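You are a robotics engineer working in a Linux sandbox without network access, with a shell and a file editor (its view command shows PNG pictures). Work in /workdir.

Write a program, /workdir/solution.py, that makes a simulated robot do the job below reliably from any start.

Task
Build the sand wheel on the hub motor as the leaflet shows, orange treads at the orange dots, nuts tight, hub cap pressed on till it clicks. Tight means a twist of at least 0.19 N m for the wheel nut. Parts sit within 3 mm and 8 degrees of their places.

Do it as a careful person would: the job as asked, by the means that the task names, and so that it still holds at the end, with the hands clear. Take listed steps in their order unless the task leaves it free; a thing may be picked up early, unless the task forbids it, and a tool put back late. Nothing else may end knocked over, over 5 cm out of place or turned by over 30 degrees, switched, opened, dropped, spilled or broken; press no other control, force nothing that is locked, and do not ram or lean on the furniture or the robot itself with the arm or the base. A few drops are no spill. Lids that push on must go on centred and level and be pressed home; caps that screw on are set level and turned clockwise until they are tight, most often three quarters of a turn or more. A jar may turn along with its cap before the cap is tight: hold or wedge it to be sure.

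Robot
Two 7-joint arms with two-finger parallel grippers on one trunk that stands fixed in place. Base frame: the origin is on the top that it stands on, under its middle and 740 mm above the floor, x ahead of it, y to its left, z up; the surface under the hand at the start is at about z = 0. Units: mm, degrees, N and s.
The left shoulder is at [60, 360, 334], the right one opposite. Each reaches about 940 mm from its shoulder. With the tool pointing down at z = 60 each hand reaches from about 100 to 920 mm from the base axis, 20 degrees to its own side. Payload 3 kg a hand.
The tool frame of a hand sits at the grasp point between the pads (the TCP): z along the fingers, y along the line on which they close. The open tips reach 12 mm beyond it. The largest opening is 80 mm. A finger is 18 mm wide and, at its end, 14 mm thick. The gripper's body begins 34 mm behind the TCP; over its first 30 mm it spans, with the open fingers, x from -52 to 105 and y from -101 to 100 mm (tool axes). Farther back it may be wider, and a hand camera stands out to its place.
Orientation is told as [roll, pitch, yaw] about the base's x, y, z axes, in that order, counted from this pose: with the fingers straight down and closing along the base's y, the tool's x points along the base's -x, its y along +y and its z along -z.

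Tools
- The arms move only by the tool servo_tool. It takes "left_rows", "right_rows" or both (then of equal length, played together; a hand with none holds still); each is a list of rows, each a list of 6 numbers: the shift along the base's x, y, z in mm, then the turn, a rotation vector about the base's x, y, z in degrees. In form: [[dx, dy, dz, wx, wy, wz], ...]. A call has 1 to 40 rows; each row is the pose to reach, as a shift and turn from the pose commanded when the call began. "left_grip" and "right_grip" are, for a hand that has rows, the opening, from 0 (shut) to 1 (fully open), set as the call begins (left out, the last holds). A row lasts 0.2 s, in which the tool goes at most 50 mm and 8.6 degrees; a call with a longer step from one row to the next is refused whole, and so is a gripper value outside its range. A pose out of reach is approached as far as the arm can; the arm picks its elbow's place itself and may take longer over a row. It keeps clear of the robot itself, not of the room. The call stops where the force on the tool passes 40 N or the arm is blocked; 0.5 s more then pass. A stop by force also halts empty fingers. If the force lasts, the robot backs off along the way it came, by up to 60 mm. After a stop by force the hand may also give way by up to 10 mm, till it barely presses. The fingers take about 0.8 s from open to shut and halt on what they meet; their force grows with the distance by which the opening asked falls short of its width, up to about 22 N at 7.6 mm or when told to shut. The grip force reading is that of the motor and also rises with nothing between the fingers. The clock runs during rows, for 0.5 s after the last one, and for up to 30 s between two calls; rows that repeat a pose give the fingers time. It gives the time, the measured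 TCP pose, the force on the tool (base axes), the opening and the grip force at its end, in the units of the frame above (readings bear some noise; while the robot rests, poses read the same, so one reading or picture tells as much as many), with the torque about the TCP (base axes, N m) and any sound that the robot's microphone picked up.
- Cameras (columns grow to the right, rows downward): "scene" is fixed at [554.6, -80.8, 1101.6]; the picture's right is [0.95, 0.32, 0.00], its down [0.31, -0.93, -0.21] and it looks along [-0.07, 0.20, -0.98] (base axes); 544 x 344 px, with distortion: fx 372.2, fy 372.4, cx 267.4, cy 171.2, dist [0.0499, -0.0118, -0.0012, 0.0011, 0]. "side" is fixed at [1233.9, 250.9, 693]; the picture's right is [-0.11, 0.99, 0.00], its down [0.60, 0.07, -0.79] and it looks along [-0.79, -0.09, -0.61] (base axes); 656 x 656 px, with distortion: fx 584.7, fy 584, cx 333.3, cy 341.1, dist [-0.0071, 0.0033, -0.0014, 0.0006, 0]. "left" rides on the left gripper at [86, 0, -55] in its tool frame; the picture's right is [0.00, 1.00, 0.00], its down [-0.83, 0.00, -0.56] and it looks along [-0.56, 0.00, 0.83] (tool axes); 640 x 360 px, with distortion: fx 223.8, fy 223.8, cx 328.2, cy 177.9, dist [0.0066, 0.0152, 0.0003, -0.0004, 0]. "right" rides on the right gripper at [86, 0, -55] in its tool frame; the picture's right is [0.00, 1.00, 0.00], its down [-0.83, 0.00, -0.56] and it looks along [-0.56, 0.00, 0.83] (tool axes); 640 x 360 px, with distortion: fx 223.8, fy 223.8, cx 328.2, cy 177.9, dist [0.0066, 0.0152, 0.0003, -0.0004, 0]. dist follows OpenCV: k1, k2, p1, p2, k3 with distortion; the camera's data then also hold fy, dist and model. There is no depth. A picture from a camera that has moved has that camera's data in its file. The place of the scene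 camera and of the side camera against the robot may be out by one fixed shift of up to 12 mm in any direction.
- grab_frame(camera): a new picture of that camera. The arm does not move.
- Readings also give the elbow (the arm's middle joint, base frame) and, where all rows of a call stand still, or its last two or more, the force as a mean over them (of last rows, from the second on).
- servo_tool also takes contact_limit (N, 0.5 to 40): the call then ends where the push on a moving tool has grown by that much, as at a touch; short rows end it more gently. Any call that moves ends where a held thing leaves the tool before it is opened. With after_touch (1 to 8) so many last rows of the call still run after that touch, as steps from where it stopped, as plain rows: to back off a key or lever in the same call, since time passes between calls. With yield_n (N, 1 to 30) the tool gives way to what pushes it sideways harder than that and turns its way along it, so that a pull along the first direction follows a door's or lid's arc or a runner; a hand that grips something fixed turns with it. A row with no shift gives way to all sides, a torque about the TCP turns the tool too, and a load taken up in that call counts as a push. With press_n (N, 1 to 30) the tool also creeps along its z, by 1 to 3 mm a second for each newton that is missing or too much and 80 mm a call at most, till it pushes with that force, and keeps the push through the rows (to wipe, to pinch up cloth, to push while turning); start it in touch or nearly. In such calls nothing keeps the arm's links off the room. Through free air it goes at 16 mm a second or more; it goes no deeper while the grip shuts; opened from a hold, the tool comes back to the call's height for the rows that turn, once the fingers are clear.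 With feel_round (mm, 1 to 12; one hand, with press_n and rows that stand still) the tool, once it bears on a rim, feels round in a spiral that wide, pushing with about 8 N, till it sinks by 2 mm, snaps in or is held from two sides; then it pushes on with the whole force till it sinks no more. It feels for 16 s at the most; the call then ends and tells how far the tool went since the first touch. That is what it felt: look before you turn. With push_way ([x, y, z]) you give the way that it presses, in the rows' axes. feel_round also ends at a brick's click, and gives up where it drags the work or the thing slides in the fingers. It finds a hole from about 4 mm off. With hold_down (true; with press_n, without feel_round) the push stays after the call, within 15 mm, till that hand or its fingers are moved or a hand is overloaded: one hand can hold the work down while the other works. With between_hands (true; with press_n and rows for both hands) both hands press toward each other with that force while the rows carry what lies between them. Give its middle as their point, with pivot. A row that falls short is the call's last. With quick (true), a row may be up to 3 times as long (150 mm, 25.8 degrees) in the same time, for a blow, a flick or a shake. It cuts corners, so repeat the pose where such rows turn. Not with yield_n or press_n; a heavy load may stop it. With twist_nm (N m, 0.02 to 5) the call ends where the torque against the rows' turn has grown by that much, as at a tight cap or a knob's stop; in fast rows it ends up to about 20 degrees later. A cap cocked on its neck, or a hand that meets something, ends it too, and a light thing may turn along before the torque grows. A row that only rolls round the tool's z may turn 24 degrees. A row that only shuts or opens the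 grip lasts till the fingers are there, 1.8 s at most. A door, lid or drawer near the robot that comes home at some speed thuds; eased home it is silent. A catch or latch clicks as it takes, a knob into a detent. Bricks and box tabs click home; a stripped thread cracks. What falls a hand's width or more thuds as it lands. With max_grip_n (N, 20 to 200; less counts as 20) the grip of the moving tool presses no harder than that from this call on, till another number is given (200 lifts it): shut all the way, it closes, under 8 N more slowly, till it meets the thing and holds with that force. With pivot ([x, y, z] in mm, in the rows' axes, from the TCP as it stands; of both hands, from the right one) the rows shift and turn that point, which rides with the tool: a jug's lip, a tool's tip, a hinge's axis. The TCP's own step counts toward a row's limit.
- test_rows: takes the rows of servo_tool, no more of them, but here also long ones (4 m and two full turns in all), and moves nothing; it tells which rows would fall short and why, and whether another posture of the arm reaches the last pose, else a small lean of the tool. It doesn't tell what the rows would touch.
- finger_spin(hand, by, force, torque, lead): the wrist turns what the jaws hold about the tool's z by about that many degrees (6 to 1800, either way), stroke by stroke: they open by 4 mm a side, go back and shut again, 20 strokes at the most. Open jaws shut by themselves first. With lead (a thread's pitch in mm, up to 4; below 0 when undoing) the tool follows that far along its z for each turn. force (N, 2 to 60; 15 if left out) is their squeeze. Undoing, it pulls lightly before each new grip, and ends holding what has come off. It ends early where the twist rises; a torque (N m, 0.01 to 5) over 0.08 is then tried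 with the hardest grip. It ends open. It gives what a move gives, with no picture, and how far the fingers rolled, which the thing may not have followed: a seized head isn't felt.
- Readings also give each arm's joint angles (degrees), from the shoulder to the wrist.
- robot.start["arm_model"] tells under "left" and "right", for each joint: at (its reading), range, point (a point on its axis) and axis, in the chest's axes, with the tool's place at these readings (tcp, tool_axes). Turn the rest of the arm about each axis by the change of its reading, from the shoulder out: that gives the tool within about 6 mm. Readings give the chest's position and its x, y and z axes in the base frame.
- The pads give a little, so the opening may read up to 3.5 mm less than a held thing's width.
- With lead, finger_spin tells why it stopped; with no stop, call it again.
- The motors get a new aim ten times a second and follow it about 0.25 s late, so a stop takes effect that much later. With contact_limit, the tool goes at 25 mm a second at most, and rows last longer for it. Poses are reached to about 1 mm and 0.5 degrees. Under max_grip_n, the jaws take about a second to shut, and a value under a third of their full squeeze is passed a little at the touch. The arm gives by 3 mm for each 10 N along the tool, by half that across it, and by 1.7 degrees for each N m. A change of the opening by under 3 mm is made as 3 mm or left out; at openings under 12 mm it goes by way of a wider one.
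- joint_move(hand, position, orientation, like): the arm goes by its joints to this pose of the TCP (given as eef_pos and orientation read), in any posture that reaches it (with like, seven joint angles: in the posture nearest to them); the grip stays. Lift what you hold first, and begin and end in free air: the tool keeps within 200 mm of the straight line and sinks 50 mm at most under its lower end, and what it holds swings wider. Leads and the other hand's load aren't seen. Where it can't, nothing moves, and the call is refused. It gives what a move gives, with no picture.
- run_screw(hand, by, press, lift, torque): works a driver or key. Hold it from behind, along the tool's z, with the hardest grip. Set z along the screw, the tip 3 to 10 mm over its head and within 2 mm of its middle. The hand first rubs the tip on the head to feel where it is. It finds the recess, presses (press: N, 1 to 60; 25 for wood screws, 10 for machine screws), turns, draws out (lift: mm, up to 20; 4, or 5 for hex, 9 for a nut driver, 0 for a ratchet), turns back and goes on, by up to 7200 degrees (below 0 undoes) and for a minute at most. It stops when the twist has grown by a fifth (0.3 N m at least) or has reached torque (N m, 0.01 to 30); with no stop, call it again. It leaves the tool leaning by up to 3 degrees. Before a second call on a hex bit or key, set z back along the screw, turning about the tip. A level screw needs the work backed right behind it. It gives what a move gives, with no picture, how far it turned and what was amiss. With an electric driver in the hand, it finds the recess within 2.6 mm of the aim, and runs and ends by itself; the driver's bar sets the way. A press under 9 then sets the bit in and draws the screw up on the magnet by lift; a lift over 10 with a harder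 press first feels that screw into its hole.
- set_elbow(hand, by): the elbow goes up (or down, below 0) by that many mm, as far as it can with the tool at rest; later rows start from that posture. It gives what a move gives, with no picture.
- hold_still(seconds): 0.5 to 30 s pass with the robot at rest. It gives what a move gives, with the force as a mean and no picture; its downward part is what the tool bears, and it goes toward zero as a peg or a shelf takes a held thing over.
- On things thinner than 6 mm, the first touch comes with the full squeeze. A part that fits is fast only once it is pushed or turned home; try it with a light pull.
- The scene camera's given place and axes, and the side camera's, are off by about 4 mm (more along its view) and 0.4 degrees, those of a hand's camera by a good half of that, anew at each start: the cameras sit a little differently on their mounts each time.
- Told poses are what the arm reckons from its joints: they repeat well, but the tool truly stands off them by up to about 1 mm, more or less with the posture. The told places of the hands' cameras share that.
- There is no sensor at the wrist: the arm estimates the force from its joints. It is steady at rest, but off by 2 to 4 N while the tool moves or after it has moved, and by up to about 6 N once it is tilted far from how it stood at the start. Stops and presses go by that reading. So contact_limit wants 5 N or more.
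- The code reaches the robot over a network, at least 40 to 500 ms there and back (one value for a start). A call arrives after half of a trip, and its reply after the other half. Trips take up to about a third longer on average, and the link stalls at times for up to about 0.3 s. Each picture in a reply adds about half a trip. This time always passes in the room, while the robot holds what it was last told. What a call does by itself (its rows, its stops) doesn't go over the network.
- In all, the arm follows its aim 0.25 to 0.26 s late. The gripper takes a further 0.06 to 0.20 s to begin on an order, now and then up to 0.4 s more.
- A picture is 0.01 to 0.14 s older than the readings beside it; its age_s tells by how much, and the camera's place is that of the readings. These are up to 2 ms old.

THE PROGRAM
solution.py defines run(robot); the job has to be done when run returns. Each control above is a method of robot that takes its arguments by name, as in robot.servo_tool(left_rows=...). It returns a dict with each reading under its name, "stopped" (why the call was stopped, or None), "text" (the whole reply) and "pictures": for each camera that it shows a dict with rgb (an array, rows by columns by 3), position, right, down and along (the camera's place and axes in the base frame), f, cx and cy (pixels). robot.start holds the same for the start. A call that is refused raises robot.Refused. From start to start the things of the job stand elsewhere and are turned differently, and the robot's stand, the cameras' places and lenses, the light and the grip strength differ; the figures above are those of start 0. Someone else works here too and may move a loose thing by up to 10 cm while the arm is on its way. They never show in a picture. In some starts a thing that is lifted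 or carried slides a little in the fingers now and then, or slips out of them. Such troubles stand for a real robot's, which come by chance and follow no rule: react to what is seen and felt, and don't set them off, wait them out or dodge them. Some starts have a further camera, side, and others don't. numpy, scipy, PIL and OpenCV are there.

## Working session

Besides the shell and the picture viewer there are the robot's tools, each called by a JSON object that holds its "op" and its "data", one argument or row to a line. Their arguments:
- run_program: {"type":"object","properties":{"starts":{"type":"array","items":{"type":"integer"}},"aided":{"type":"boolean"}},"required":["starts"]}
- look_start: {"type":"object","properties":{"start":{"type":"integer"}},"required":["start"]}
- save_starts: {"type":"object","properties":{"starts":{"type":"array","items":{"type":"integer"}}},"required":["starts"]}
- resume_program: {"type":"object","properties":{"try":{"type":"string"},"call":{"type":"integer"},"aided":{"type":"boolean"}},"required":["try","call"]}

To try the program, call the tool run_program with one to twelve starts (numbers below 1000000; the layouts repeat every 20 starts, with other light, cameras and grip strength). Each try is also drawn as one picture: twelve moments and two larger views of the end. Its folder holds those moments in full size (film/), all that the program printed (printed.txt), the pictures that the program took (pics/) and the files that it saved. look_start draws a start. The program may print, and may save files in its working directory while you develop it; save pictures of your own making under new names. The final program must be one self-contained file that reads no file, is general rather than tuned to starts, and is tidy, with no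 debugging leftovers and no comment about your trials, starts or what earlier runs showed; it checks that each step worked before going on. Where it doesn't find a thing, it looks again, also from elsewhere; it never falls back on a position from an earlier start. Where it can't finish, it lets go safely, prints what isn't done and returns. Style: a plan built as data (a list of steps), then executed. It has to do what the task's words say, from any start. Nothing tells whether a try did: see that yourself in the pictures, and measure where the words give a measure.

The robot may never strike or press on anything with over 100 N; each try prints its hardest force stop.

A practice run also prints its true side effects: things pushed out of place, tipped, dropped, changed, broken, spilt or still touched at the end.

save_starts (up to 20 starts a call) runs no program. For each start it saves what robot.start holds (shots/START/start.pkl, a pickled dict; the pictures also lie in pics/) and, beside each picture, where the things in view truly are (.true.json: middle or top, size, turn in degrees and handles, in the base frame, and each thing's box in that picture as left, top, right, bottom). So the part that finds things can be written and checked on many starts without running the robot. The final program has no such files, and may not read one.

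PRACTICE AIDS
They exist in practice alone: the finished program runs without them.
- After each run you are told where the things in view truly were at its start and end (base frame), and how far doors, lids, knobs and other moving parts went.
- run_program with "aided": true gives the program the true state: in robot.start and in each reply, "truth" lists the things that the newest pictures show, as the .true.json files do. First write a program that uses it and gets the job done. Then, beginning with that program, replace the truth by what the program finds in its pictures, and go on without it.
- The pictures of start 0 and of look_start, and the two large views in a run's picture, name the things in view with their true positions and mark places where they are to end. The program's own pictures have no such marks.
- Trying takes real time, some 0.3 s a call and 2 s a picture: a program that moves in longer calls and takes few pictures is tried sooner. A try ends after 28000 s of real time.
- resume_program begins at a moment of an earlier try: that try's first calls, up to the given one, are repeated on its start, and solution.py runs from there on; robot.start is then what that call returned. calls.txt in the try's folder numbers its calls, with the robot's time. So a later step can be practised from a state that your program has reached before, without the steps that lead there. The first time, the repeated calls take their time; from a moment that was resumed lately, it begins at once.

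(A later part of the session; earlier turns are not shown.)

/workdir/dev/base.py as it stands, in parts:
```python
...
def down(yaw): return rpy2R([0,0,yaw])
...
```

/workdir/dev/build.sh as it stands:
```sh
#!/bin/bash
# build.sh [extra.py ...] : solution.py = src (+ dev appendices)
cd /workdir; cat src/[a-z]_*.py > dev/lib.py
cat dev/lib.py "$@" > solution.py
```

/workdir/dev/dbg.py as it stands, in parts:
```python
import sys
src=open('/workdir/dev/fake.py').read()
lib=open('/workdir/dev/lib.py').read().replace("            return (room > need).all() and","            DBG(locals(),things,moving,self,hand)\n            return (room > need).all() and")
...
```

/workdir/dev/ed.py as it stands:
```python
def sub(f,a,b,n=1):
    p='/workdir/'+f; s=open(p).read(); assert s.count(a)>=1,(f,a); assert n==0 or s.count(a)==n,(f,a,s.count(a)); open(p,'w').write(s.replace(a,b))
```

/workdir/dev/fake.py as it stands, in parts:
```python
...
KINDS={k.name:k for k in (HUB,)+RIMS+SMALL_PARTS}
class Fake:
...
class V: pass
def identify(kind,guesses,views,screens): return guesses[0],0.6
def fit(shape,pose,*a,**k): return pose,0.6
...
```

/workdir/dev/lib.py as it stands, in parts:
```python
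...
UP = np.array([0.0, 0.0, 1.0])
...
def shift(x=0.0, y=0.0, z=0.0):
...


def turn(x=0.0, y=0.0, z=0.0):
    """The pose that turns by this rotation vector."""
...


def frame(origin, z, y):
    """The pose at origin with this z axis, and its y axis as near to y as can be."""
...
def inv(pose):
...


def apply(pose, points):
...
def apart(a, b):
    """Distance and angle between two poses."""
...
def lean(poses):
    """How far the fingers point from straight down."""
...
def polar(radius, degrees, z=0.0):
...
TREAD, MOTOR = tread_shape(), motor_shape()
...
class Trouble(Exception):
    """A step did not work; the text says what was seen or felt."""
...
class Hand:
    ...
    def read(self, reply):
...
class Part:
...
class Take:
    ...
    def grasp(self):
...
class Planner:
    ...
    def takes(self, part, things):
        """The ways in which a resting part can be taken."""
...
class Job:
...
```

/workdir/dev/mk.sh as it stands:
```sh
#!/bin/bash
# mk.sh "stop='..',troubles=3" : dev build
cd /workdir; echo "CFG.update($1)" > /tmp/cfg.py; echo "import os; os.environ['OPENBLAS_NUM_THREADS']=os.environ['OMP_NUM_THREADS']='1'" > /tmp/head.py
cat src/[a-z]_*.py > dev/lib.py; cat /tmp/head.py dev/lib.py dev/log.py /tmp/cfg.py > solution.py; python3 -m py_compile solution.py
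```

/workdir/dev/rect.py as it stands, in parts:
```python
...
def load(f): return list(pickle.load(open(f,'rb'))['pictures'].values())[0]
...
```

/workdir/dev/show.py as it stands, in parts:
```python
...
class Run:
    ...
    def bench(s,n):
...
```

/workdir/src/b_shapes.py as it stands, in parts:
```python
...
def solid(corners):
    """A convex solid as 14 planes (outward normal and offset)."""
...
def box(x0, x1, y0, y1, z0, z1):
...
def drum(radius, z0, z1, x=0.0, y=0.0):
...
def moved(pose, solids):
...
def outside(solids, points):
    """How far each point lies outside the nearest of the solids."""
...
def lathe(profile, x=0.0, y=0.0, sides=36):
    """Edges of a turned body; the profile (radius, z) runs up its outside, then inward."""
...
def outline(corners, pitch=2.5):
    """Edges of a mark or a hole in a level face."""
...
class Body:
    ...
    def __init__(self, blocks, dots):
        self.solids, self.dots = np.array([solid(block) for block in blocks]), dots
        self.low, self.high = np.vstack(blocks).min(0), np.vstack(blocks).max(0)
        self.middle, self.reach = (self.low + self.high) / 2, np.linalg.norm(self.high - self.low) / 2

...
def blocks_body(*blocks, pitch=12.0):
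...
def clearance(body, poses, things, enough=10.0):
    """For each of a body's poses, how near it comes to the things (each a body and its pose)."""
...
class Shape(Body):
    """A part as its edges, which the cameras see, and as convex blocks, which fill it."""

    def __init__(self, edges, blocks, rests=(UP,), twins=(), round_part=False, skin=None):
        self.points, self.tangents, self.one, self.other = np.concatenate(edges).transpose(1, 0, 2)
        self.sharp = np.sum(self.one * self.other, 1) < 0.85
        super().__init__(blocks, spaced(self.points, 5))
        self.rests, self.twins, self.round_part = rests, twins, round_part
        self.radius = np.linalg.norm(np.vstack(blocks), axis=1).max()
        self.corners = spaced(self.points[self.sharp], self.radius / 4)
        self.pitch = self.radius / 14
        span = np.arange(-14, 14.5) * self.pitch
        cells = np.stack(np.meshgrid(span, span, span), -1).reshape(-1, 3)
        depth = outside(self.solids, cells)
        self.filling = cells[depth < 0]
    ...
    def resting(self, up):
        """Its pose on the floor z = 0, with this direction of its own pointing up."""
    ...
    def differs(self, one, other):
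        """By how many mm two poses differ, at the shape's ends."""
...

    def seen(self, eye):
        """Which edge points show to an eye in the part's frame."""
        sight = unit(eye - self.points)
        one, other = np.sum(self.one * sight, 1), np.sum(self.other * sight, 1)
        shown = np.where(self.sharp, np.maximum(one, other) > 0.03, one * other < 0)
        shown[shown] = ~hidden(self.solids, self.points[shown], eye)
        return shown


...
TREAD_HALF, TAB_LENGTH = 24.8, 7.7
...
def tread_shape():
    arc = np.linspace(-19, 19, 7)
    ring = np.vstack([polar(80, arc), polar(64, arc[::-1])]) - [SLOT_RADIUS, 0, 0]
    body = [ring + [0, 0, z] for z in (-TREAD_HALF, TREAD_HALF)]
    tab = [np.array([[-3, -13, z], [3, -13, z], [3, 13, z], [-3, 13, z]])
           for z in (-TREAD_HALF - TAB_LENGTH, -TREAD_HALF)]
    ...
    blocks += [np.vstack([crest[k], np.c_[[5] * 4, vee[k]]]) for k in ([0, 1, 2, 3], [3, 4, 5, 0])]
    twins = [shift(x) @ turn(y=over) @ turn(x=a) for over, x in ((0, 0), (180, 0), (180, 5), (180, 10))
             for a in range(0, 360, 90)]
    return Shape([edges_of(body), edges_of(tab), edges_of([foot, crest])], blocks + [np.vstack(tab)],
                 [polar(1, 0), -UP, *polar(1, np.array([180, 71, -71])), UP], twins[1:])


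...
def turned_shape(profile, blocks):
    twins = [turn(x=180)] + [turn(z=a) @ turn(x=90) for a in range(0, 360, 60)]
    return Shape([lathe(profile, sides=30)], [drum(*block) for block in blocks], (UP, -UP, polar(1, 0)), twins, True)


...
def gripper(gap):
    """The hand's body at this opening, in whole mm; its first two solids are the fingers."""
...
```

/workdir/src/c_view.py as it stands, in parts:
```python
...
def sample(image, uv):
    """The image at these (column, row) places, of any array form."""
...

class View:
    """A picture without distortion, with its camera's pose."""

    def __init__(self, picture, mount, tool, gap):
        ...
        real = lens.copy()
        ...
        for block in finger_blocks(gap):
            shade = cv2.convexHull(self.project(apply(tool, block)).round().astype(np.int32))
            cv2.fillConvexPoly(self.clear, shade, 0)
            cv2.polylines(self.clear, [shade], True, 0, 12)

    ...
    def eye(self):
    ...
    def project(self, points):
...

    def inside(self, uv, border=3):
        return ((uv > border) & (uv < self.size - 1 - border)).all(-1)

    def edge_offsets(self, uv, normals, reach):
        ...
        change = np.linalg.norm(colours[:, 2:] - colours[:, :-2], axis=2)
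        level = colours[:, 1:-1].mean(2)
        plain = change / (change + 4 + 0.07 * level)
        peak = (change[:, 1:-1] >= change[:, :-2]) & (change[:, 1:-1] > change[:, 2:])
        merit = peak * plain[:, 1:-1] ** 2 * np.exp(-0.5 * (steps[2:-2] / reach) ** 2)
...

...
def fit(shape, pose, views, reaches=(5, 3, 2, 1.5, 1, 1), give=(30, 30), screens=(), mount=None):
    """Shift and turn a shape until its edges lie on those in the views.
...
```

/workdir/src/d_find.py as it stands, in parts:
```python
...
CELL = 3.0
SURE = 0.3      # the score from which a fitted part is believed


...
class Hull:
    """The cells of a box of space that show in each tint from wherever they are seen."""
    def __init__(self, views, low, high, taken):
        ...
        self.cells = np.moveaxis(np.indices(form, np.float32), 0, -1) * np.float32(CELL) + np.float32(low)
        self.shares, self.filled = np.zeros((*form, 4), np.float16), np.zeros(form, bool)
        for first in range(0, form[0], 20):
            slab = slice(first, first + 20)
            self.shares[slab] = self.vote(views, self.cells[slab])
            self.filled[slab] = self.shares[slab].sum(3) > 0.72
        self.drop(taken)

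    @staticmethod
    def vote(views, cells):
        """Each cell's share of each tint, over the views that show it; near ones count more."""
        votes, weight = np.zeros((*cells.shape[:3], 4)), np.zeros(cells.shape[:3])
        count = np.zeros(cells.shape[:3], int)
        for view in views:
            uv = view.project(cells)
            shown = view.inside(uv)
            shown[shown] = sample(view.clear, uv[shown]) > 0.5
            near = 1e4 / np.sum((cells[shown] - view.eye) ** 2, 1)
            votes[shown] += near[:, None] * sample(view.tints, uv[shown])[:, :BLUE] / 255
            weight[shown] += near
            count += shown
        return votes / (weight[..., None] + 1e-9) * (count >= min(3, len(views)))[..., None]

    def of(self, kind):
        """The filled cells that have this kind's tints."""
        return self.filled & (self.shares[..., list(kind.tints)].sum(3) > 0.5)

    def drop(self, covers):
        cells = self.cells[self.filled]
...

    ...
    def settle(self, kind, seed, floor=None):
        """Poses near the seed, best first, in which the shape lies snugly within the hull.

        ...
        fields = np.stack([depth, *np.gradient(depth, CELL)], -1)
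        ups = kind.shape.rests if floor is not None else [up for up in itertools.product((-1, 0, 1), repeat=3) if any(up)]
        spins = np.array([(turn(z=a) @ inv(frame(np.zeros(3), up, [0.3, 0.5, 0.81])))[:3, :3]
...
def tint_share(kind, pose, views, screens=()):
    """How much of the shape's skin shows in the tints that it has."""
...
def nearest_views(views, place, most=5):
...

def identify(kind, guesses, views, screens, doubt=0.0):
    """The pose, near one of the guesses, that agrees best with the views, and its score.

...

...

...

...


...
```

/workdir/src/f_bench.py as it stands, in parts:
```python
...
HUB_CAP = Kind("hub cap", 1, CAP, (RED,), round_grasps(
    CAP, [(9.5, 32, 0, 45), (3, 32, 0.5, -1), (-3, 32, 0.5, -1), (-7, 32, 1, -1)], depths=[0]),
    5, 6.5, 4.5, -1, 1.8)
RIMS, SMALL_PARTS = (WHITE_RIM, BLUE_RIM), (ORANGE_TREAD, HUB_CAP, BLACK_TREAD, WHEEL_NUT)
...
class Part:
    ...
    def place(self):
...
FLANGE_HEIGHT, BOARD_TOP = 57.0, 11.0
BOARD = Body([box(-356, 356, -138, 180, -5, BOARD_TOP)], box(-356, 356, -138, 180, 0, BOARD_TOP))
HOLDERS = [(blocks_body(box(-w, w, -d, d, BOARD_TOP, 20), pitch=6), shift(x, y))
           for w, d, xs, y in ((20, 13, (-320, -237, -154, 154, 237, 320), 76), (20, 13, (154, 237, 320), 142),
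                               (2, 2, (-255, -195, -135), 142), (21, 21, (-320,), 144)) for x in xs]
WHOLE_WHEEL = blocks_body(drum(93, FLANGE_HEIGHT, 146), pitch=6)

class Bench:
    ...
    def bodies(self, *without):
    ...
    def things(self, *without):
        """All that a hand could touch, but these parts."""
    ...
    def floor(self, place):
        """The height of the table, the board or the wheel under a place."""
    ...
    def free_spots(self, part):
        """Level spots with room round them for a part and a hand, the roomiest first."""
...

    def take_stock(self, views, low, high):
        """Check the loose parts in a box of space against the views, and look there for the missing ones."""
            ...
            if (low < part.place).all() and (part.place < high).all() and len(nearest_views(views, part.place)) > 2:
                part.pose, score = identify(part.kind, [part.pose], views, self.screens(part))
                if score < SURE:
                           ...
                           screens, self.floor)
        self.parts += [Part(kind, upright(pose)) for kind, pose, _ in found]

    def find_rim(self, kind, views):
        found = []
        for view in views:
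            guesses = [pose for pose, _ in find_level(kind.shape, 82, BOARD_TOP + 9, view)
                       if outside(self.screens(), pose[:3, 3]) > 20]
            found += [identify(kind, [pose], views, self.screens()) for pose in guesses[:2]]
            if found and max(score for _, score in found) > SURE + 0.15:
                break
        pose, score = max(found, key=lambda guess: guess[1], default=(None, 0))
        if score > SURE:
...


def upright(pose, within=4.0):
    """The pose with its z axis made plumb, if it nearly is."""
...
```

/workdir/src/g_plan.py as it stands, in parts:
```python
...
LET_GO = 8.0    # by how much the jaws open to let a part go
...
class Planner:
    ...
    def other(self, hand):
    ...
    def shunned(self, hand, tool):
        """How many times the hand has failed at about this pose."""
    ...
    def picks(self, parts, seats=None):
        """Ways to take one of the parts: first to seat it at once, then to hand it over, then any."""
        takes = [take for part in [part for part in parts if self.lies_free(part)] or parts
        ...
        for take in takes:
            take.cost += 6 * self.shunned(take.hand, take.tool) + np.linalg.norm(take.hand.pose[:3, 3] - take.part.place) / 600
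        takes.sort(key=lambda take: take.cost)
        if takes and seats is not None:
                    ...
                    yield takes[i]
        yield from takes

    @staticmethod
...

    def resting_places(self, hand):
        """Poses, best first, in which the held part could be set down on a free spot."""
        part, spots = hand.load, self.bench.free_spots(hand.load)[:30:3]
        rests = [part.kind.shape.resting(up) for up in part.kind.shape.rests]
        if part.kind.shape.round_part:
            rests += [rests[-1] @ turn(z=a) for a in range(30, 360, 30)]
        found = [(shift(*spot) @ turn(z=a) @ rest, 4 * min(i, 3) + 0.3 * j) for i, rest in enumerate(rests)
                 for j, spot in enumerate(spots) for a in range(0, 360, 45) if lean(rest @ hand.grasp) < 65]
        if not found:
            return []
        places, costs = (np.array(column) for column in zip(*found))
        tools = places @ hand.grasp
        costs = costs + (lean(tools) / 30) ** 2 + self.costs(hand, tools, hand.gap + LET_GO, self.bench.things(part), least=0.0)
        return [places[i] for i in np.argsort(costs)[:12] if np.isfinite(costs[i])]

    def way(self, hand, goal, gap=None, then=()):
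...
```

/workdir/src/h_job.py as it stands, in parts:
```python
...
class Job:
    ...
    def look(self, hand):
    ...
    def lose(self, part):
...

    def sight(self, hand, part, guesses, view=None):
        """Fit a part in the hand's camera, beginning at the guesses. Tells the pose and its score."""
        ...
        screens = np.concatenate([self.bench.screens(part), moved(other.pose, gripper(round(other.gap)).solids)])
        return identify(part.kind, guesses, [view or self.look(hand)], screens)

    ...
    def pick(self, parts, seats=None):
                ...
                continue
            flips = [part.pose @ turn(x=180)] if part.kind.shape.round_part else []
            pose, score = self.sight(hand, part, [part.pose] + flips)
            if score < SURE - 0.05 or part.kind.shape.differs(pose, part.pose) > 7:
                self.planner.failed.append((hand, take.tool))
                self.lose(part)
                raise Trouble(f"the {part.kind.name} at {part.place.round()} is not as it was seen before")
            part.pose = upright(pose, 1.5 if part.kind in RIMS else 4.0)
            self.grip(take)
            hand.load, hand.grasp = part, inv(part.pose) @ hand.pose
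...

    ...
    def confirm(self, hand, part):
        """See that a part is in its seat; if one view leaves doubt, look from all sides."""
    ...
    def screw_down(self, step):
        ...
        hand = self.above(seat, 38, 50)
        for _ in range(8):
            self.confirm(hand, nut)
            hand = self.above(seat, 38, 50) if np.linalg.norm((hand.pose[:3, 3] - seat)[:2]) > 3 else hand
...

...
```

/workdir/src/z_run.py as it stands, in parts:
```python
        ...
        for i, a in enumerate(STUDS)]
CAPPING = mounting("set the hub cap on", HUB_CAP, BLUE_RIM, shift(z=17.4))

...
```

```bash
cd /workdir && python3 - <<'E'
exec(open('/workdir/dev/ed.py').read())
s=open('src/d_find.py').read()
a=s.index('def identify('); 
s=s[:a]+'''def clutter(shape, pose, views):
    """How much the views show of edges within the shape's outline where it has none."""
    found = [np.zeros(1)]
    for view in views:
        covered = np.zeros_like(view.clear)
        for block in shape.blocks:
            cv2.fillConvexPoly(covered, view.outline(apply(pose, block)), 1)
        uv = np.argwhere(covered & view.clear)[:, ::-1]
        edges = view.project(apply(pose, shape.points[shape.seen(apply(inv(pose), view.eye))]))
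        uv = uv[view.inside(uv) & (cKDTree(edges).query(uv)[0] > 2.2)]
        change = np.linalg.norm([sample(view.rgb, uv + d) - sample(view.rgb, uv - d) for d in np.eye(2)], axis=(0, 2))
        found.append(plainness(change / 2, sample(view.rgb, uv).mean(1)) ** 2)
    return np.concatenate(found).mean()


def identify(kind, guesses, views, screens, doubt=0.0):
    """The pose, near one of the guesses, that agrees best with the views, and its score.

    While the score is under doubt, the turned-over poses that look much the same are tried too."""
    shape, views = kind.shape, nearest_views(views, guesses[0][:3, 3], 6)

    def best_of(poses):
        for number, reaches, most in ((3, (4, 2, 1.2), 8), (6, (3, 2, 1.5, 1), 2), (6, (2, 1.5, 1, 1), 1)):
            fitted = [fit(shape, pose, views[:number], reaches, (4, 6), screens) for pose in poses]
            scores = [score * tint_share(kind, pose, views[:number], screens) for pose, score in fitted]
            poses = [fitted[i][0] for i in np.argsort(scores)[::-1][:most]]
        return poses[0], max(scores)

    if not views:
        return guesses[0], 0.0
    pose, score = best_of(guesses)
    while shape.twins and 0.1 < score < doubt:
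        twin, rival = best_of([pose @ twin for twin in shape.twins])
        if rival - clutter(shape, twin, views) < score - clutter(shape, pose, views) + 0.01:
            break
        pose, score = twin, rival
    return pose, score


def find_parts(wanted, views, low, high, taken, screens, floor):
    """Up to the wanted number of each kind within a box of space, as (kind, pose)."""
    if not wanted:
        return []
    hull, found, wanted = Hull(views, low, high, taken), [], dict(wanted)
    for least, kind in itertools.product(TINTED, wanted):
        hull.fill(least)
        for _, pose in found:
            hull.drop(lambda cells: outside(moved(pose, _.shape.solids), cells) < 6)
        for _ in range(2 * wanted[kind] + 3 if wanted[kind] else 0):
            seed, bulk = hull.seed(kind)
            if bulk < 0.3 or not wanted[kind]:
                break
            guesses = hull.settle(kind, seed, floor(seed)) + hull.settle(kind, seed)
            pose, score = identify(kind, guesses, views, screens, doubt=1.0)
            hull.drop(lambda cells: np.linalg.norm(cells - seed, axis=1) < 0.5 * kind.shape.radius)
            if score > SURE + 0.05 and outside(screens, apply(pose, kind.shape.skin)).min() > -3:
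                found.append((kind, pose))
                wanted[kind] -= 1
                screens = np.concatenate([screens, moved(pose, kind.shape.solids)])
                hull.drop(lambda cells: outside(moved(pose, kind.shape.solids), cells) < 4)
    return found
'''
s=s.replace('''        for _, pose in found:
            hull.drop(lambda cells: outside(moved(pose, _.shape.solids), cells) < 6)
''','''        for other, place in found:
            hull.drop(lambda cells: outside(moved(place, other.shape.solids), cells) < (4 if other is kind else 6))
''')
open('src/d_find.py','w').write(s)
sub('src/d_find.py','''        self.shares, self.filled = np.zeros((*form, 4), np.float16), np.zeros(form, bool)
        for first in range(0, form[0], 20):
            slab = slice(first, first + 20)
            self.shares[slab] = self.vote(views, self.cells[slab])
            self.filled[slab] = self.shares[slab].sum(3) > 0.72
        self.drop(taken)
''','''        self.shares = np.zeros((*form, 4), np.float16)
        for first in range(0, form[0], 20):
            self.shares[first:first + 20] = self.vote(views, self.cells[first:first + 20])
        self.fill(min(TINTED))
        self.drop(taken)
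        self.shares[~self.filled] = 0
''')
sub('src/d_find.py','''    def of(self, kind):
        """The filled''','''    def fill(self, least):
        self.filled = self.shares.sum(3) > least

    def of(self, kind):
        """The filled''')
sub('src/d_find.py','''SURE = 0.3      # the score from which a fitted part is believed
''','''TINTED = (0.72, 0.55)   # in what share of the views a cell has to be tinted: first strictly, then allowing for glare
SURE, PLAIN = 0.3, 0.42     # the scores from which a fitted part is believed, and is beyond doubt
''')
sub('src/d_find.py','''ups = kind.shape.rests if floor is not None else [up for up in itertools.product((-1, 0, 1), repeat=3) if any(up)]''','''ups = [up for up in itertools.product((-1, 0, 1), repeat=3) if any(up)]
        if floor is not None:
            ups = [up for up, _ in kind.shape.rests]''')
sub('src/c_view.py','''class View:''','''def plainness(change, level):
    """How plain a change of colour is at this brightness, from 0 to 1."""
    return change / (change + 4 + 0.07 * level)


class View:''')
sub('src/c_view.py','''        level = colours[:, 1:-1].mean(2)
        plain = change / (change + 4 + 0.07 * level)
''','''        plain = plainness(change, colours[:, 1:-1].mean(2))
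''')
sub('src/c_view.py','''            shade = cv2.convexHull(self.project(apply(tool, block)).round().astype(np.int32))
''','''            shade = self.outline(apply(tool, block))
''')
sub('src/c_view.py','''    def inside(self, uv, border=3):''','''    def outline(self, corners):
        return cv2.convexHull(self.project(corners).round().astype(np.int32))

    def inside(self, uv, border=3):''')
sub('src/b_shapes.py','''        self.solids, self.dots = np.array([solid(block) for block in blocks]), dots''','''        self.blocks, self.solids, self.dots = blocks, np.array([solid(block) for block in blocks]), dots''')
sub('src/b_shapes.py','''    """A part as its edges, which the cameras see, and as convex blocks, which fill it."""

    def __init__(self, edges, blocks, rests=(UP,), twins''','''    """A part as its edges, which the cameras see, and as convex blocks, which fill it.

    rests are its own directions that may point up as it lies about, each with a cost for setting it
    down so; twins are the turns after which it looks much the same."""

    def __init__(self, edges, blocks, rests=((UP, 0),), twins''')
sub('src/b_shapes.py','''                 [polar(1, 0), -UP, *polar(1, np.array([180, 71, -71])), UP], twins[1:])''','''                 rests, twins[1:])''')
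sub('src/b_shapes.py','''    twins = [shift(x) @''','''    rests = [(polar(1, 0), 0), (-UP, 4), (polar(1, 180), 3), (polar(1, 71), 8), (polar(1, -71), 8), (UP, 25)]
    twins = [shift(x) @''')
sub('src/b_shapes.py','''    return Shape([lathe(profile, sides=30)], [drum(*block) for block in blocks], (UP, -UP, polar(1, 0)), twins, True)''','''    rests = [(UP, 0), (-UP, 4), (polar(1, 0), 12)]
    return Shape([lathe(profile, sides=30)], [drum(*block) for block in blocks], rests, twins, True)''')
sub('src/f_bench.py','for kind, pose, _ in found]','for kind, pose in found]')
sub('src/f_bench.py','[(9.5, 32, 0, 45), (3, 32, 0.5, -1), (-3, 32, 0.5, -1), (-7, 32, 1, -1)]','[(8, 32, 0, 45), (1.5, 32, 0.5, -1), (-4.5, 32, 0.5, -1), (-8.5, 32, 1, -1)]')
sub('src/f_bench.py','5, 6.5, 4.5, -1, 1.8)','5, 6.5, 4.5, -1, 1.0)')
sub('src/z_run.py','shift(z=17.4)','shift(z=18.7)')
# set-down
sub('src/g_plan.py','''    def resting_places(self, hand):
        """Poses, best first, in which the held part could be set down on a free spot."""
        part, spots = hand.load, self.bench.free_spots(hand.load)[:30:3]
        rests = [part.kind.shape.resting(up) for up in part.kind.shape.rests]
        if part.kind.shape.round_part:
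            rests += [rests[-1] @ turn(z=a) for a in range(30, 360, 30)]
        found = [(shift(*spot) @ turn(z=a) @ rest, 4 * min(i, 3) + 0.3 * j) for i, rest in enumerate(rests)
                 for j, spot in enumerate(spots) for a in range(0, 360, 45) if lean(rest @ hand.grasp) < 65]
        if not found:
            return []
        places, costs = (np.array(column) for column in zip(*found))
        tools = places @ hand.grasp
        costs = costs + (lean(tools) / 30) ** 2 + self.costs(hand, tools, hand.gap + LET_GO, self.bench.things(part), least=0.0)
        return [places[i] for i in np.argsort(costs)[:12] if np.isfinite(costs[i])]
''','''    @staticmethod
    def rests(shape, grasp, width):
        """Poses on a floor, with their costs, in which a part held in this way can be set down."""
        rests = [(shape.resting(up) @ turn(z=a), cost) for up, cost in shape.rests
                 for a in (range(0, 360, 30) if shape.round_part and not up[2] else [0])]
        return [(rest, cost + (lean(rest @ grasp) / 30) ** 2) for rest, cost in rests if lean(rest @ grasp) < 65
                and apply(rest @ grasp, gripper(round(width + LET_GO)).dots)[:, 2].min() > 1]

    def resting_places(self, hand):
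        """Poses, best first, in which the held part could be set down on a free spot."""
        part, spots = hand.load, self.bench.free_spots(hand.load)[:30:3]
        found = [(shift(*spot) @ turn(z=a) @ rest, cost + 0.3 * i)
                 for rest, cost in self.rests(part.kind.shape, hand.grasp, hand.gap)
                 for i, spot in enumerate(spots) for a in range(0, 360, 45)]
        if not found:
            return []
        places, costs = (np.array(column) for column in zip(*found))
        costs += self.costs(hand, places @ hand.grasp, hand.gap + LET_GO, self.bench.things(part), least=0.0)
        return [places[i] for i in np.argsort(costs)[:12] if np.isfinite(costs[i])]
''')
sub('src/g_plan.py','''        """Ways to take one of the parts: first to seat it at once, then to hand it over, then any."""''','''        """Ways to take one of the parts: to seat it at once, then to hand it over, then to set it down."""''')
sub('src/g_plan.py','''            take.cost += 6 * self.shunned(take.hand, take.tool) + np.linalg.norm(take.hand.pose[:3, 3] - take.part.place) / 600
''','''            take.cost += 6 * self.shunned(take.hand, take.tool) + apart(take.hand.pose, take.tool)[0] / 600
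''')
sub('src/g_plan.py','''        yield from takes
''','''        yield from sorted(takes, key=lambda take: take.cost + min(
            (cost for _, cost in self.rests(take.part.kind.shape, take.grasp, take.width)), default=50))
''')
# sights
sub('src/h_job.py','''    def sight(self, hand, part, guesses, view=None):''','''    def sight(self, hand, part, guesses, view=None):''')
sub('src/h_job.py','''        return identify(part.kind, guesses, [view or self.look(hand)], screens)''','''        doubt = 1.0 if part.kind.shape.round_part else PLAIN
        return identify(part.kind, guesses, [view or self.look(hand)], screens, doubt)''')
sub('src/h_job.py','''            flips = [part.pose @ turn(x=180)] if part.kind.shape.round_part else []
            pose, score = self.sight(hand, part, [part.pose] + flips)
            if score < SURE - 0.05 or part.kind.shape.differs(pose, part.pose) > 7:
                self.planner.failed.append((hand, take.tool))
                self.lose(part)
                raise Trouble(f"the {part.kind.name} at {part.place.round()} is not as it was seen before")
            part.pose = upright(pose, 1.5 if part.kind in RIMS else 4.0)
''','''            pose, score = self.sight(hand, part, [part.pose])
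            if score < SURE or part.kind.shape.differs(pose, part.pose) > 7:
                self.planner.failed.append((hand, take.tool))
                self.lose(part)
                raise Trouble(f"the {part.kind.name} at {part.place.round()} is not as it was seen before")
            part.pose = upright(part.kind.shape.nearest(pose, part.pose), 1.5 if part.kind in RIMS else 4.0)
''')
sub('src/b_shapes.py','''    def seen(self, eye):''','''    def nearest(self, pose, other):
        """The pose, for a round part turned about its axis to agree with the other one."""
        return frame(pose[:3, 3], pose[:3, 2], other[:3, 1] + 1e-3 * other[:3, 0]) if self.round_part else pose

    def seen(self, eye):''')
E
grep -n "SURE + 0.1" src/*.py
```

```text
src/f_bench.py:174:            if found and max(score for _, score in found) > SURE + 0.15:
src/h_job.py:89:                if score > SURE + 0.1:
src/h_job.py:111:            if score < SURE + 0.1:
src/h_job.py:148:        if score < SURE + 0.1:
```

```bash
cd /workdir && python3 - <<'E'
exec(open('/workdir/dev/ed.py').read())
sub('src/h_job.py','''        return identify(part.kind, guesses, [view or self.look(hand)], screens, doubt)''','''        pose, score = identify(part.kind, guesses, [view or self.look(hand)], screens, doubt)
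        return part.kind.shape.nearest(pose, part.pose), score''')
sub('src/h_job.py','''                self.planner.failed.append((hand, take.tool))
                self.lose(part)
                raise Trouble(f"the {part.kind.name} at {part.place.round()} is not as it was seen before")
            part.pose = upright(part.kind.shape.nearest(pose, part.pose), 1.5''','''                self.planner.failed.append((hand, take.tool))
                if score > PLAIN:
                    part.pose = pose
                else:
                    self.lose(part)
                raise Trouble(f"the {part.kind.name} at {part.place.round()} is not as it was seen before")
            part.pose = upright(pose, 1.5''')
sub('src/h_job.py','score < SURE + 0.1:\n            slips','score < PLAIN:\n            slips')
sub('src/h_job.py','if score > SURE + 0.1:','if score > PLAIN:')
sub('src/h_job.py','if score < SURE + 0.1:','if score < PLAIN:')
sub('src/f_bench.py','> SURE + 0.15:','> PLAIN:')
sub('src/f_bench.py','part.pose, score = identify(part.kind, [part.pose], views, self.screens(part))','part.pose, score = identify(part.kind, [part.pose], views, self.screens(part), PLAIN)')
# a nut that is tight may also just let the fingers slip
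sub('src/h_job.py','''        for _ in range(8):
            self.confirm(hand, nut)''','''        for _ in range(8):
            self.confirm(hand, nut)''')
sub('dev/fake.py','def identify(kind,guesses,views,screens)','def identify(kind,guesses,*a,**k)')
E
bash dev/build.sh; (python3 dev/ev.py 23 25 27 > /tmp/e1.txt 2>&1 &) ; python3 dev/ev.py 34 39 38 > /tmp/e2.txt 2>&1; sleep 15; cat /tmp/e1.txt /tmp/e2.txt; python3 dev/fake.py 3 & python3 dev/fake.py 14; wait
```

```text
23 72s sl0.63 ou0.5 or0.48 hu0.52 bl0.41 wh0.5
25 73s sl0.73 ou0.51 or0.53 hu0.57 bl0.54 wh0.55
27 96s sl0.67 ou0.52 or0.53 hu0.54 bl0.5 wh0.54
34 77s sl0.63 ou0.52 or0.51 hu0.6 bl0.44 wh0.57
39 84s sl0.67 ou0.52 or0.51 hu0.57 bl0.49 wh0.47
38 68s sl0.64 ou0.49 or0.46 bl0.41 wh0.51 WRONG hub cap [ 88. 203.  14.] e2.8 a0 sc0.47
== 3: cpu 48s sim 771s calls 338 tests 86
  make room round the motor: l:w52,l0,g14,c1 ASIDE [480. 245.  32.] t0 [2s fails 0]
  put a black tread in slot 8: l:w52,l16,g14,c5 r:w26,l53,g14,c0 [2s fails 0]
  put a black tread in slot 9: l:w52,l1,g14,c2 TROUBLE the hands found no way to pass the black tread on ASIDE [660. 264.  10.] t90 l:w52,l15,g14,c7 r:w26,l53,g14,c0 [3s fails 0]
  set the hub cap on: r:w32,l15,g14,c3 l:w32,l79,g14,c0 [5s fails 0]
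== 14: cpu 52s sim 795s calls 350 tests 88
  make room round the motor: r:w52,l1,g14,c5 ASIDE [392. 265.  17.] t90 [2s fails 0]
  put an orange tread in slot 7: r:w57,l1,g14,c8 l:w52,l53,g14,c0 [1s fails 0]
  put a black tread in slot 6: r:w52,l15,g14,c5 l:w26,l53,g14,c0 [4s fails 0]
  put a black tread in slot 8: l:w52,l17,g14,c6 r:w26,l53,g14,c0 [2s fails 0]
  put a black tread in slot 9: r:w57,l2,g14,c9 TROUBLE the hands found no way to pass the black tread on ASIDE [751. -21.  28.] t90 r:w52,l15,g14,c4 l:w26,l58,g14,c0 [3s fails 0]
  set the hub cap on: r:w32,l15,g14,c3 l:w32,l79,g14,c0 [8s fails 0]
```

```bash
cd /workdir && python3 - <<'E'
exec(open('/workdir/dev/ed.py').read())
sub('src/g_plan.py','.dots)[:, 2].min() > 1]','.dots)[:, 2].min() > -1.5]')
sub('src/g_plan.py','costs += self.costs(hand, places @ hand.grasp, hand.gap + LET_GO, self.bench.things(part), least=0.0)','''tools = shift(z=2) @ places @ hand.grasp
        costs += self.costs(hand, tools, hand.gap + LET_GO, self.bench.things(part), least=0.0)''')
E
bash dev/build.sh; python3 dev/fake.py 3 2 & python3 dev/fake.py 9 18; wait; bash dev/mk.sh "troubles=6"
```

```text
== 9: cpu 51s sim 801s calls 348 tests 91
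  put an orange tread in slot 4: l:w57,l3,g14,c9 r:w52,l60,g14,c0 [2s fails 0]
  put an orange tread in slot 7: r:w26,l0,g14,c2 TROUBLE the hands found no way to pass the orange tread on ASIDE [690. -51.  43.] t0 l:w52,l15,g14,c3 [3s fails 0]
  put a black tread in slot 2: l:w26,l0,g14,c1 [6s fails 0]
  put a black tread in slot 6: l:w52,l0,g14,c4 r:w26,l52,g14,c0 [4s fails 0]
  put a black tread in slot 8: l:w52,l34,g14,c9 r:w26,l53,g14,c0 [3s fails 0]
  put a black tread in slot 9: l:w52,l60,g14,c10 TROUBLE the hands found no way to pass the black tread on ASIDE [720. -21.  21.] t90 r:w52,l15,g14,c6 l:w26,l53,g14,c0 [4s fails 0]
== 3: cpu 55s sim 771s calls 338 tests 86
  make room round the motor: l:w52,l0,g14,c1 ASIDE [480. 245.  32.] t0 [3s fails 0]
  put a black tread in slot 2: r:w26,l0,g14,c1 [6s fails 0]
  put a black tread in slot 8: l:w52,l16,g14,c5 r:w26,l53,g14,c0 [2s fails 0]
  put a black tread in slot 9: l:w52,l1,g14,c2 TROUBLE the hands found no way to pass the black tread on ASIDE [660. 264.  10.] t90 l:w52,l15,g14,c7 r:w26,l53,g14,c0 [3s fails 0]
  set the hub cap on: r:w32,l15,g14,c3 l:w32,l79,g14,c0 [6s fails 0]
== 18: cpu 49s sim 760s calls 337 tests 85
  make room round the motor: r:w52,l1,g14,c5 ASIDE [421. 265.  17.] t90 [2s fails 0]
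  put a black tread in slot 6: l:w52,l15,g14,c5 r:w26,l53,g14,c0 [4s fails 0]
  put a black tread in slot 8: l:w52,l29,g14,c6 r:w26,l53,g14,c0 [3s fails 0]
  put a black tread in slot 9: l:w52,l1,g7,c9 TROUBLE the hands found no way to pass the black tread on ASIDE [631. 264.  17.] t90 l:w52,l15,g14,c6 r:w26,l53,g14,c0 [3s fails 0]
== 2: cpu 48s sim 737s calls 325 tests 81
  make room round the motor: l:w26,l60,g14,c12 ASIDE [540. 265.  23.] t90 [3s fails 0]
  put a black tread in slot 6: l:w26,l29,g14,c5 r:w26,l45,g14,c0 [3s fails 0]
  put a black tread in slot 8: r:w26,l28,g14,c4 l:w26,l45,g14,c0 [3s fails 0]
  put a black tread in slot 9: l:w52,l0,g14,c6 r:w26,l52,g14,c0 [2s fails 0]
```

```bash
cd /workdir && cat > /tmp/a.py <<'E'
import sys; sys.argv=['x']; exec(open('/workdir/dev/fake.py').read())
n=3; R=Fake(n); job=Job(R); R.job=job
job.bench.parts=[Part(KINDS[k],p,'fixed' if k=='hub motor' else None) for k,p in pickle.load(open(f'/workdir/dev/lay{n}.pkl','rb'))]
job.bench.board=job.bench.parts[0].pose@shift(z=-57)@turn(z=-90)
p=min(job.bench.parts,key=lambda p:np.linalg.norm(p.place-[556,39,40]))
T=[t for t in job.planner.takes(p,job.bench.things(p)) if lean(t.tool)>25 and t.hand.side=='left']
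for t in sorted(T,key=lambda t:t.cost)[:25]: print(t.hand.side,round(t.cost,1),t.width,t.grasp[:3,3],t.grasp[:3,2].round(2),t.grasp[:3,0].round(2),[round(c) for _,c in job.planner.rests(TREAD,t.grasp,t.width)])
E
python3 /tmp/a.py
```

```text
left 2.8 52.2 [ 3.1  0.  16.6] [ 0.5 -0.  -0.9] [ 0.9 -0.   0.5] [26]
left 2.8 52.2 [ 3.1  0.  16.6] [ 0.5 -0.  -0.9] [-0.9  0.  -0.5] [26]
left 3.8 52.2 [3.1 0.  2.6] [ 0.5 -0.  -0.9] [ 0.9 -0.   0.5] [26]
left 4.1 52.2 [ 1.1  0.  20.1] [ 0.5 -0.  -0.9] [ 0.9 -0.   0.5] [26]
left 4.1 52.2 [ 1.1  0.  20.1] [ 0.5 -0.  -0.9] [-0.9  0.  -0.5] [26]
left 4.4 52.2 [3.1 0.  2.6] [ 0.5 -0.  -0.9] [-0.9  0.  -0.5] [26]
left 5.1 52.2 [1.1 0.  6.1] [ 0.5 -0.  -0.9] [ 0.9 -0.   0.5] [26]
left 5.3 52.2 [1.1 0.  6.1] [ 0.5 -0.  -0.9] [-0.9  0.  -0.5] [26]
left 5.8 52.2 [ 2.5  0.  16.1] [ 0.7 -0.  -0.7] [ 0.7 -0.   0.7] [27]
left 6.2 25.8 [  3.9 -13.4  19.6] [ 0.1  0.5 -0.9] [0.1 0.9 0.5] [26]
left 6.2 25.8 [  3.9 -13.4  19.6] [ 0.1  0.5 -0.9] [-0.1 -0.9 -0.5] [26]
left 6.2 25.8 [  3.6 -15.4  23.1] [ 0.1  0.5 -0.9] [0.1 0.9 0.5] [26]
left 6.2 25.8 [  3.6 -15.4  23.1] [ 0.1  0.5 -0.9] [-0.1 -0.9 -0.5] [26]
left 6.8 52.2 [-0.3  0.  18.9] [ 0.7 -0.  -0.7] [ 0.7 -0.   0.7] [27]
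left 10.2 25.8 [  3.8 -14.   19.1] [ 0.1  0.7 -0.7] [0.1 0.7 0.7] [27]
left 10.5 25.8 [  3.4 -16.8  21.9] [ 0.1  0.7 -0.7] [0.1 0.7 0.7] [27]
```

```bash
cd /workdir && python3 - <<'E'
exec(open('/workdir/dev/ed.py').read())
sub('src/b_shapes.py','rests = [(polar(1, 0), 0), (-UP, 4), (polar(1, 180), 3), (polar(1, 71), 8), (polar(1, -71), 8), (UP, 25)]','rests = [(UP, 0), (polar(1, 0), 2), (-UP, 5), (polar(1, 180), 4), (polar(1, 71), 9), (polar(1, -71), 9)]')
sub('src/f_bench.py','''HOLDERS = [(blocks_body(box(-w, w, -d, d, BOARD_TOP, 20), pitch=6), shift(x, y))
           for w, d, xs, y in ((20, 13, (-320, -237, -154, 154, 237, 320), 76), (20, 13, (154, 237, 320), 142),
                               (2, 2, (-255, -195, -135), 142), (21, 21, (-320,), 144)) for x in xs]
''','''RAILS = [(side * x, y) for x in (154, 237, 320) for side, y in ((-1, 76), (1, 76), (1, 142))]
PEGS, CAP_SEAT, HOLDER_TOP = [(x, 142) for x in (-255, -195, -135)], (-320, 144), 20.0
HOLDERS = [(blocks_body(box(-w, w, -d, d, BOARD_TOP, HOLDER_TOP), pitch=6), shift(*place))
           for w, d, places in ((20, 13, RAILS), (2, 2, PEGS), (21, 21, [CAP_SEAT])) for place in places]
''')
sub('src/f_bench.py','''    def take_stock(self''','''    def free_rails(self, part):
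        """The poses in which a tread would stand in a pair of rails, clear of the other parts."""
        poses = np.array([self.board @ shift(x, y, HOLDER_TOP + TREAD_HALF) @ turn(z=a)
                          for x, y in RAILS for a in (90, -90)])
        return poses[clearance(TREAD, poses, self.bodies(part), 20.0) > 15]

    def take_stock(self''')
sub('src/g_plan.py','''        found = [(shift(*spot) @ turn(z=a) @ rest, cost + 0.3 * i)
                 for rest, cost in self.rests(part.kind.shape, hand.grasp, hand.gap)
                 for i, spot in enumerate(spots) for a in range(0, 360, 45)]
''','''        found = []
        for rest, cost in self.rests(part.kind.shape, hand.grasp, hand.gap):
            if part.kind.shape is TREAD and rest[2, 2] > 0.99:      # on its tab, it stands well only between rails
                found += [(pose, cost) for pose in self.bench.free_rails(part)]
                cost += 25
            found += [(shift(*spot) @ turn(z=a) @ rest, cost + 0.3 * i)
                      for i, spot in enumerate(spots) for a in range(0, 360, 45)]
''')
E
bash dev/build.sh; python3 dev/fake.py 3 2 & python3 dev/fake.py 9 18; wait; bash dev/mk.sh "troubles=6"
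```

```text
== 9: cpu 55s sim 772s calls 339 tests 87
  put an orange tread in slot 4: l:w57,l3,g14,c9 r:w52,l60,g14,c0 [2s fails 0]
  put an orange tread in slot 7: r:w26,l0,g14,c2 TROUBLE the hands found no way to pass the orange tread on ASIDE [605. 151.  44.] t0 l:w52,l15,g14,c2 [4s fails 0]
  put a black tread in slot 2: l:w26,l0,g14,c1 [6s fails 0]
  put a black tread in slot 6: l:w52,l0,g14,c4 r:w26,l52,g14,c0 [4s fails 0]
  put a black tread in slot 8: l:w52,l34,g14,c9 r:w26,l53,g14,c0 [4s fails 0]
  put a black tread in slot 9: r:w52,l30,g14,c4 TROUBLE the hands found no way to pass the black tread on ASIDE [214.  87.  44.] t0 r:w26,l0,g14,c1 [4s fails 0]
== 3: cpu 57s sim 768s calls 338 tests 86
  make room round the motor: l:w52,l0,g14,c1 ASIDE [687. 151.  45.] t0 [2s fails 0]
  put a black tread in slot 2: l:w26,l0,g14,c1 [6s fails 0]
  put a black tread in slot 8: l:w52,l16,g14,c5 r:w26,l53,g14,c0 [2s fails 0]
  put a black tread in slot 9: l:w52,l1,g14,c2 TROUBLE the hands found no way to pass the black tread on ASIDE [660. 264.  10.] t90 l:w52,l15,g14,c7 r:w26,l53,g14,c0 [3s fails 0]
  set the hub cap on: r:w32,l15,g14,c3 l:w32,l79,g14,c0 [6s fails 0]
== 2: cpu 50s sim 711s calls 317 tests 79
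  make room round the motor: l:w52,l0,g14,c1 ASIDE [770. 152.  45.] t0 [3s fails 0]
  put a black tread in slot 8: l:w26,l29,g14,c5 r:w26,l45,g14,c0 [2s fails 0]
  put a black tread in slot 9: l:w52,l0,g14,c6 r:w26,l52,g14,c0 [2s fails 0]
== 18: cpu 52s sim 760s calls 337 tests 85
  make room round the motor: r:w52,l1,g14,c5 ASIDE [421. 265.  17.] t90 [3s fails 0]
  put a black tread in slot 6: l:w52,l15,g14,c5 r:w26,l53,g14,c0 [4s fails 0]
  put a black tread in slot 8: l:w52,l29,g14,c6 r:w26,l53,g14,c0 [2s fails 0]
  put a black tread in slot 9: l:w52,l1,g7,c9 TROUBLE the hands found no way to pass the black tread on ASIDE [631. 264.  17.] t90 l:w52,l15,g14,c6 r:w26,l53,g14,c0 [3s fails 0]
```

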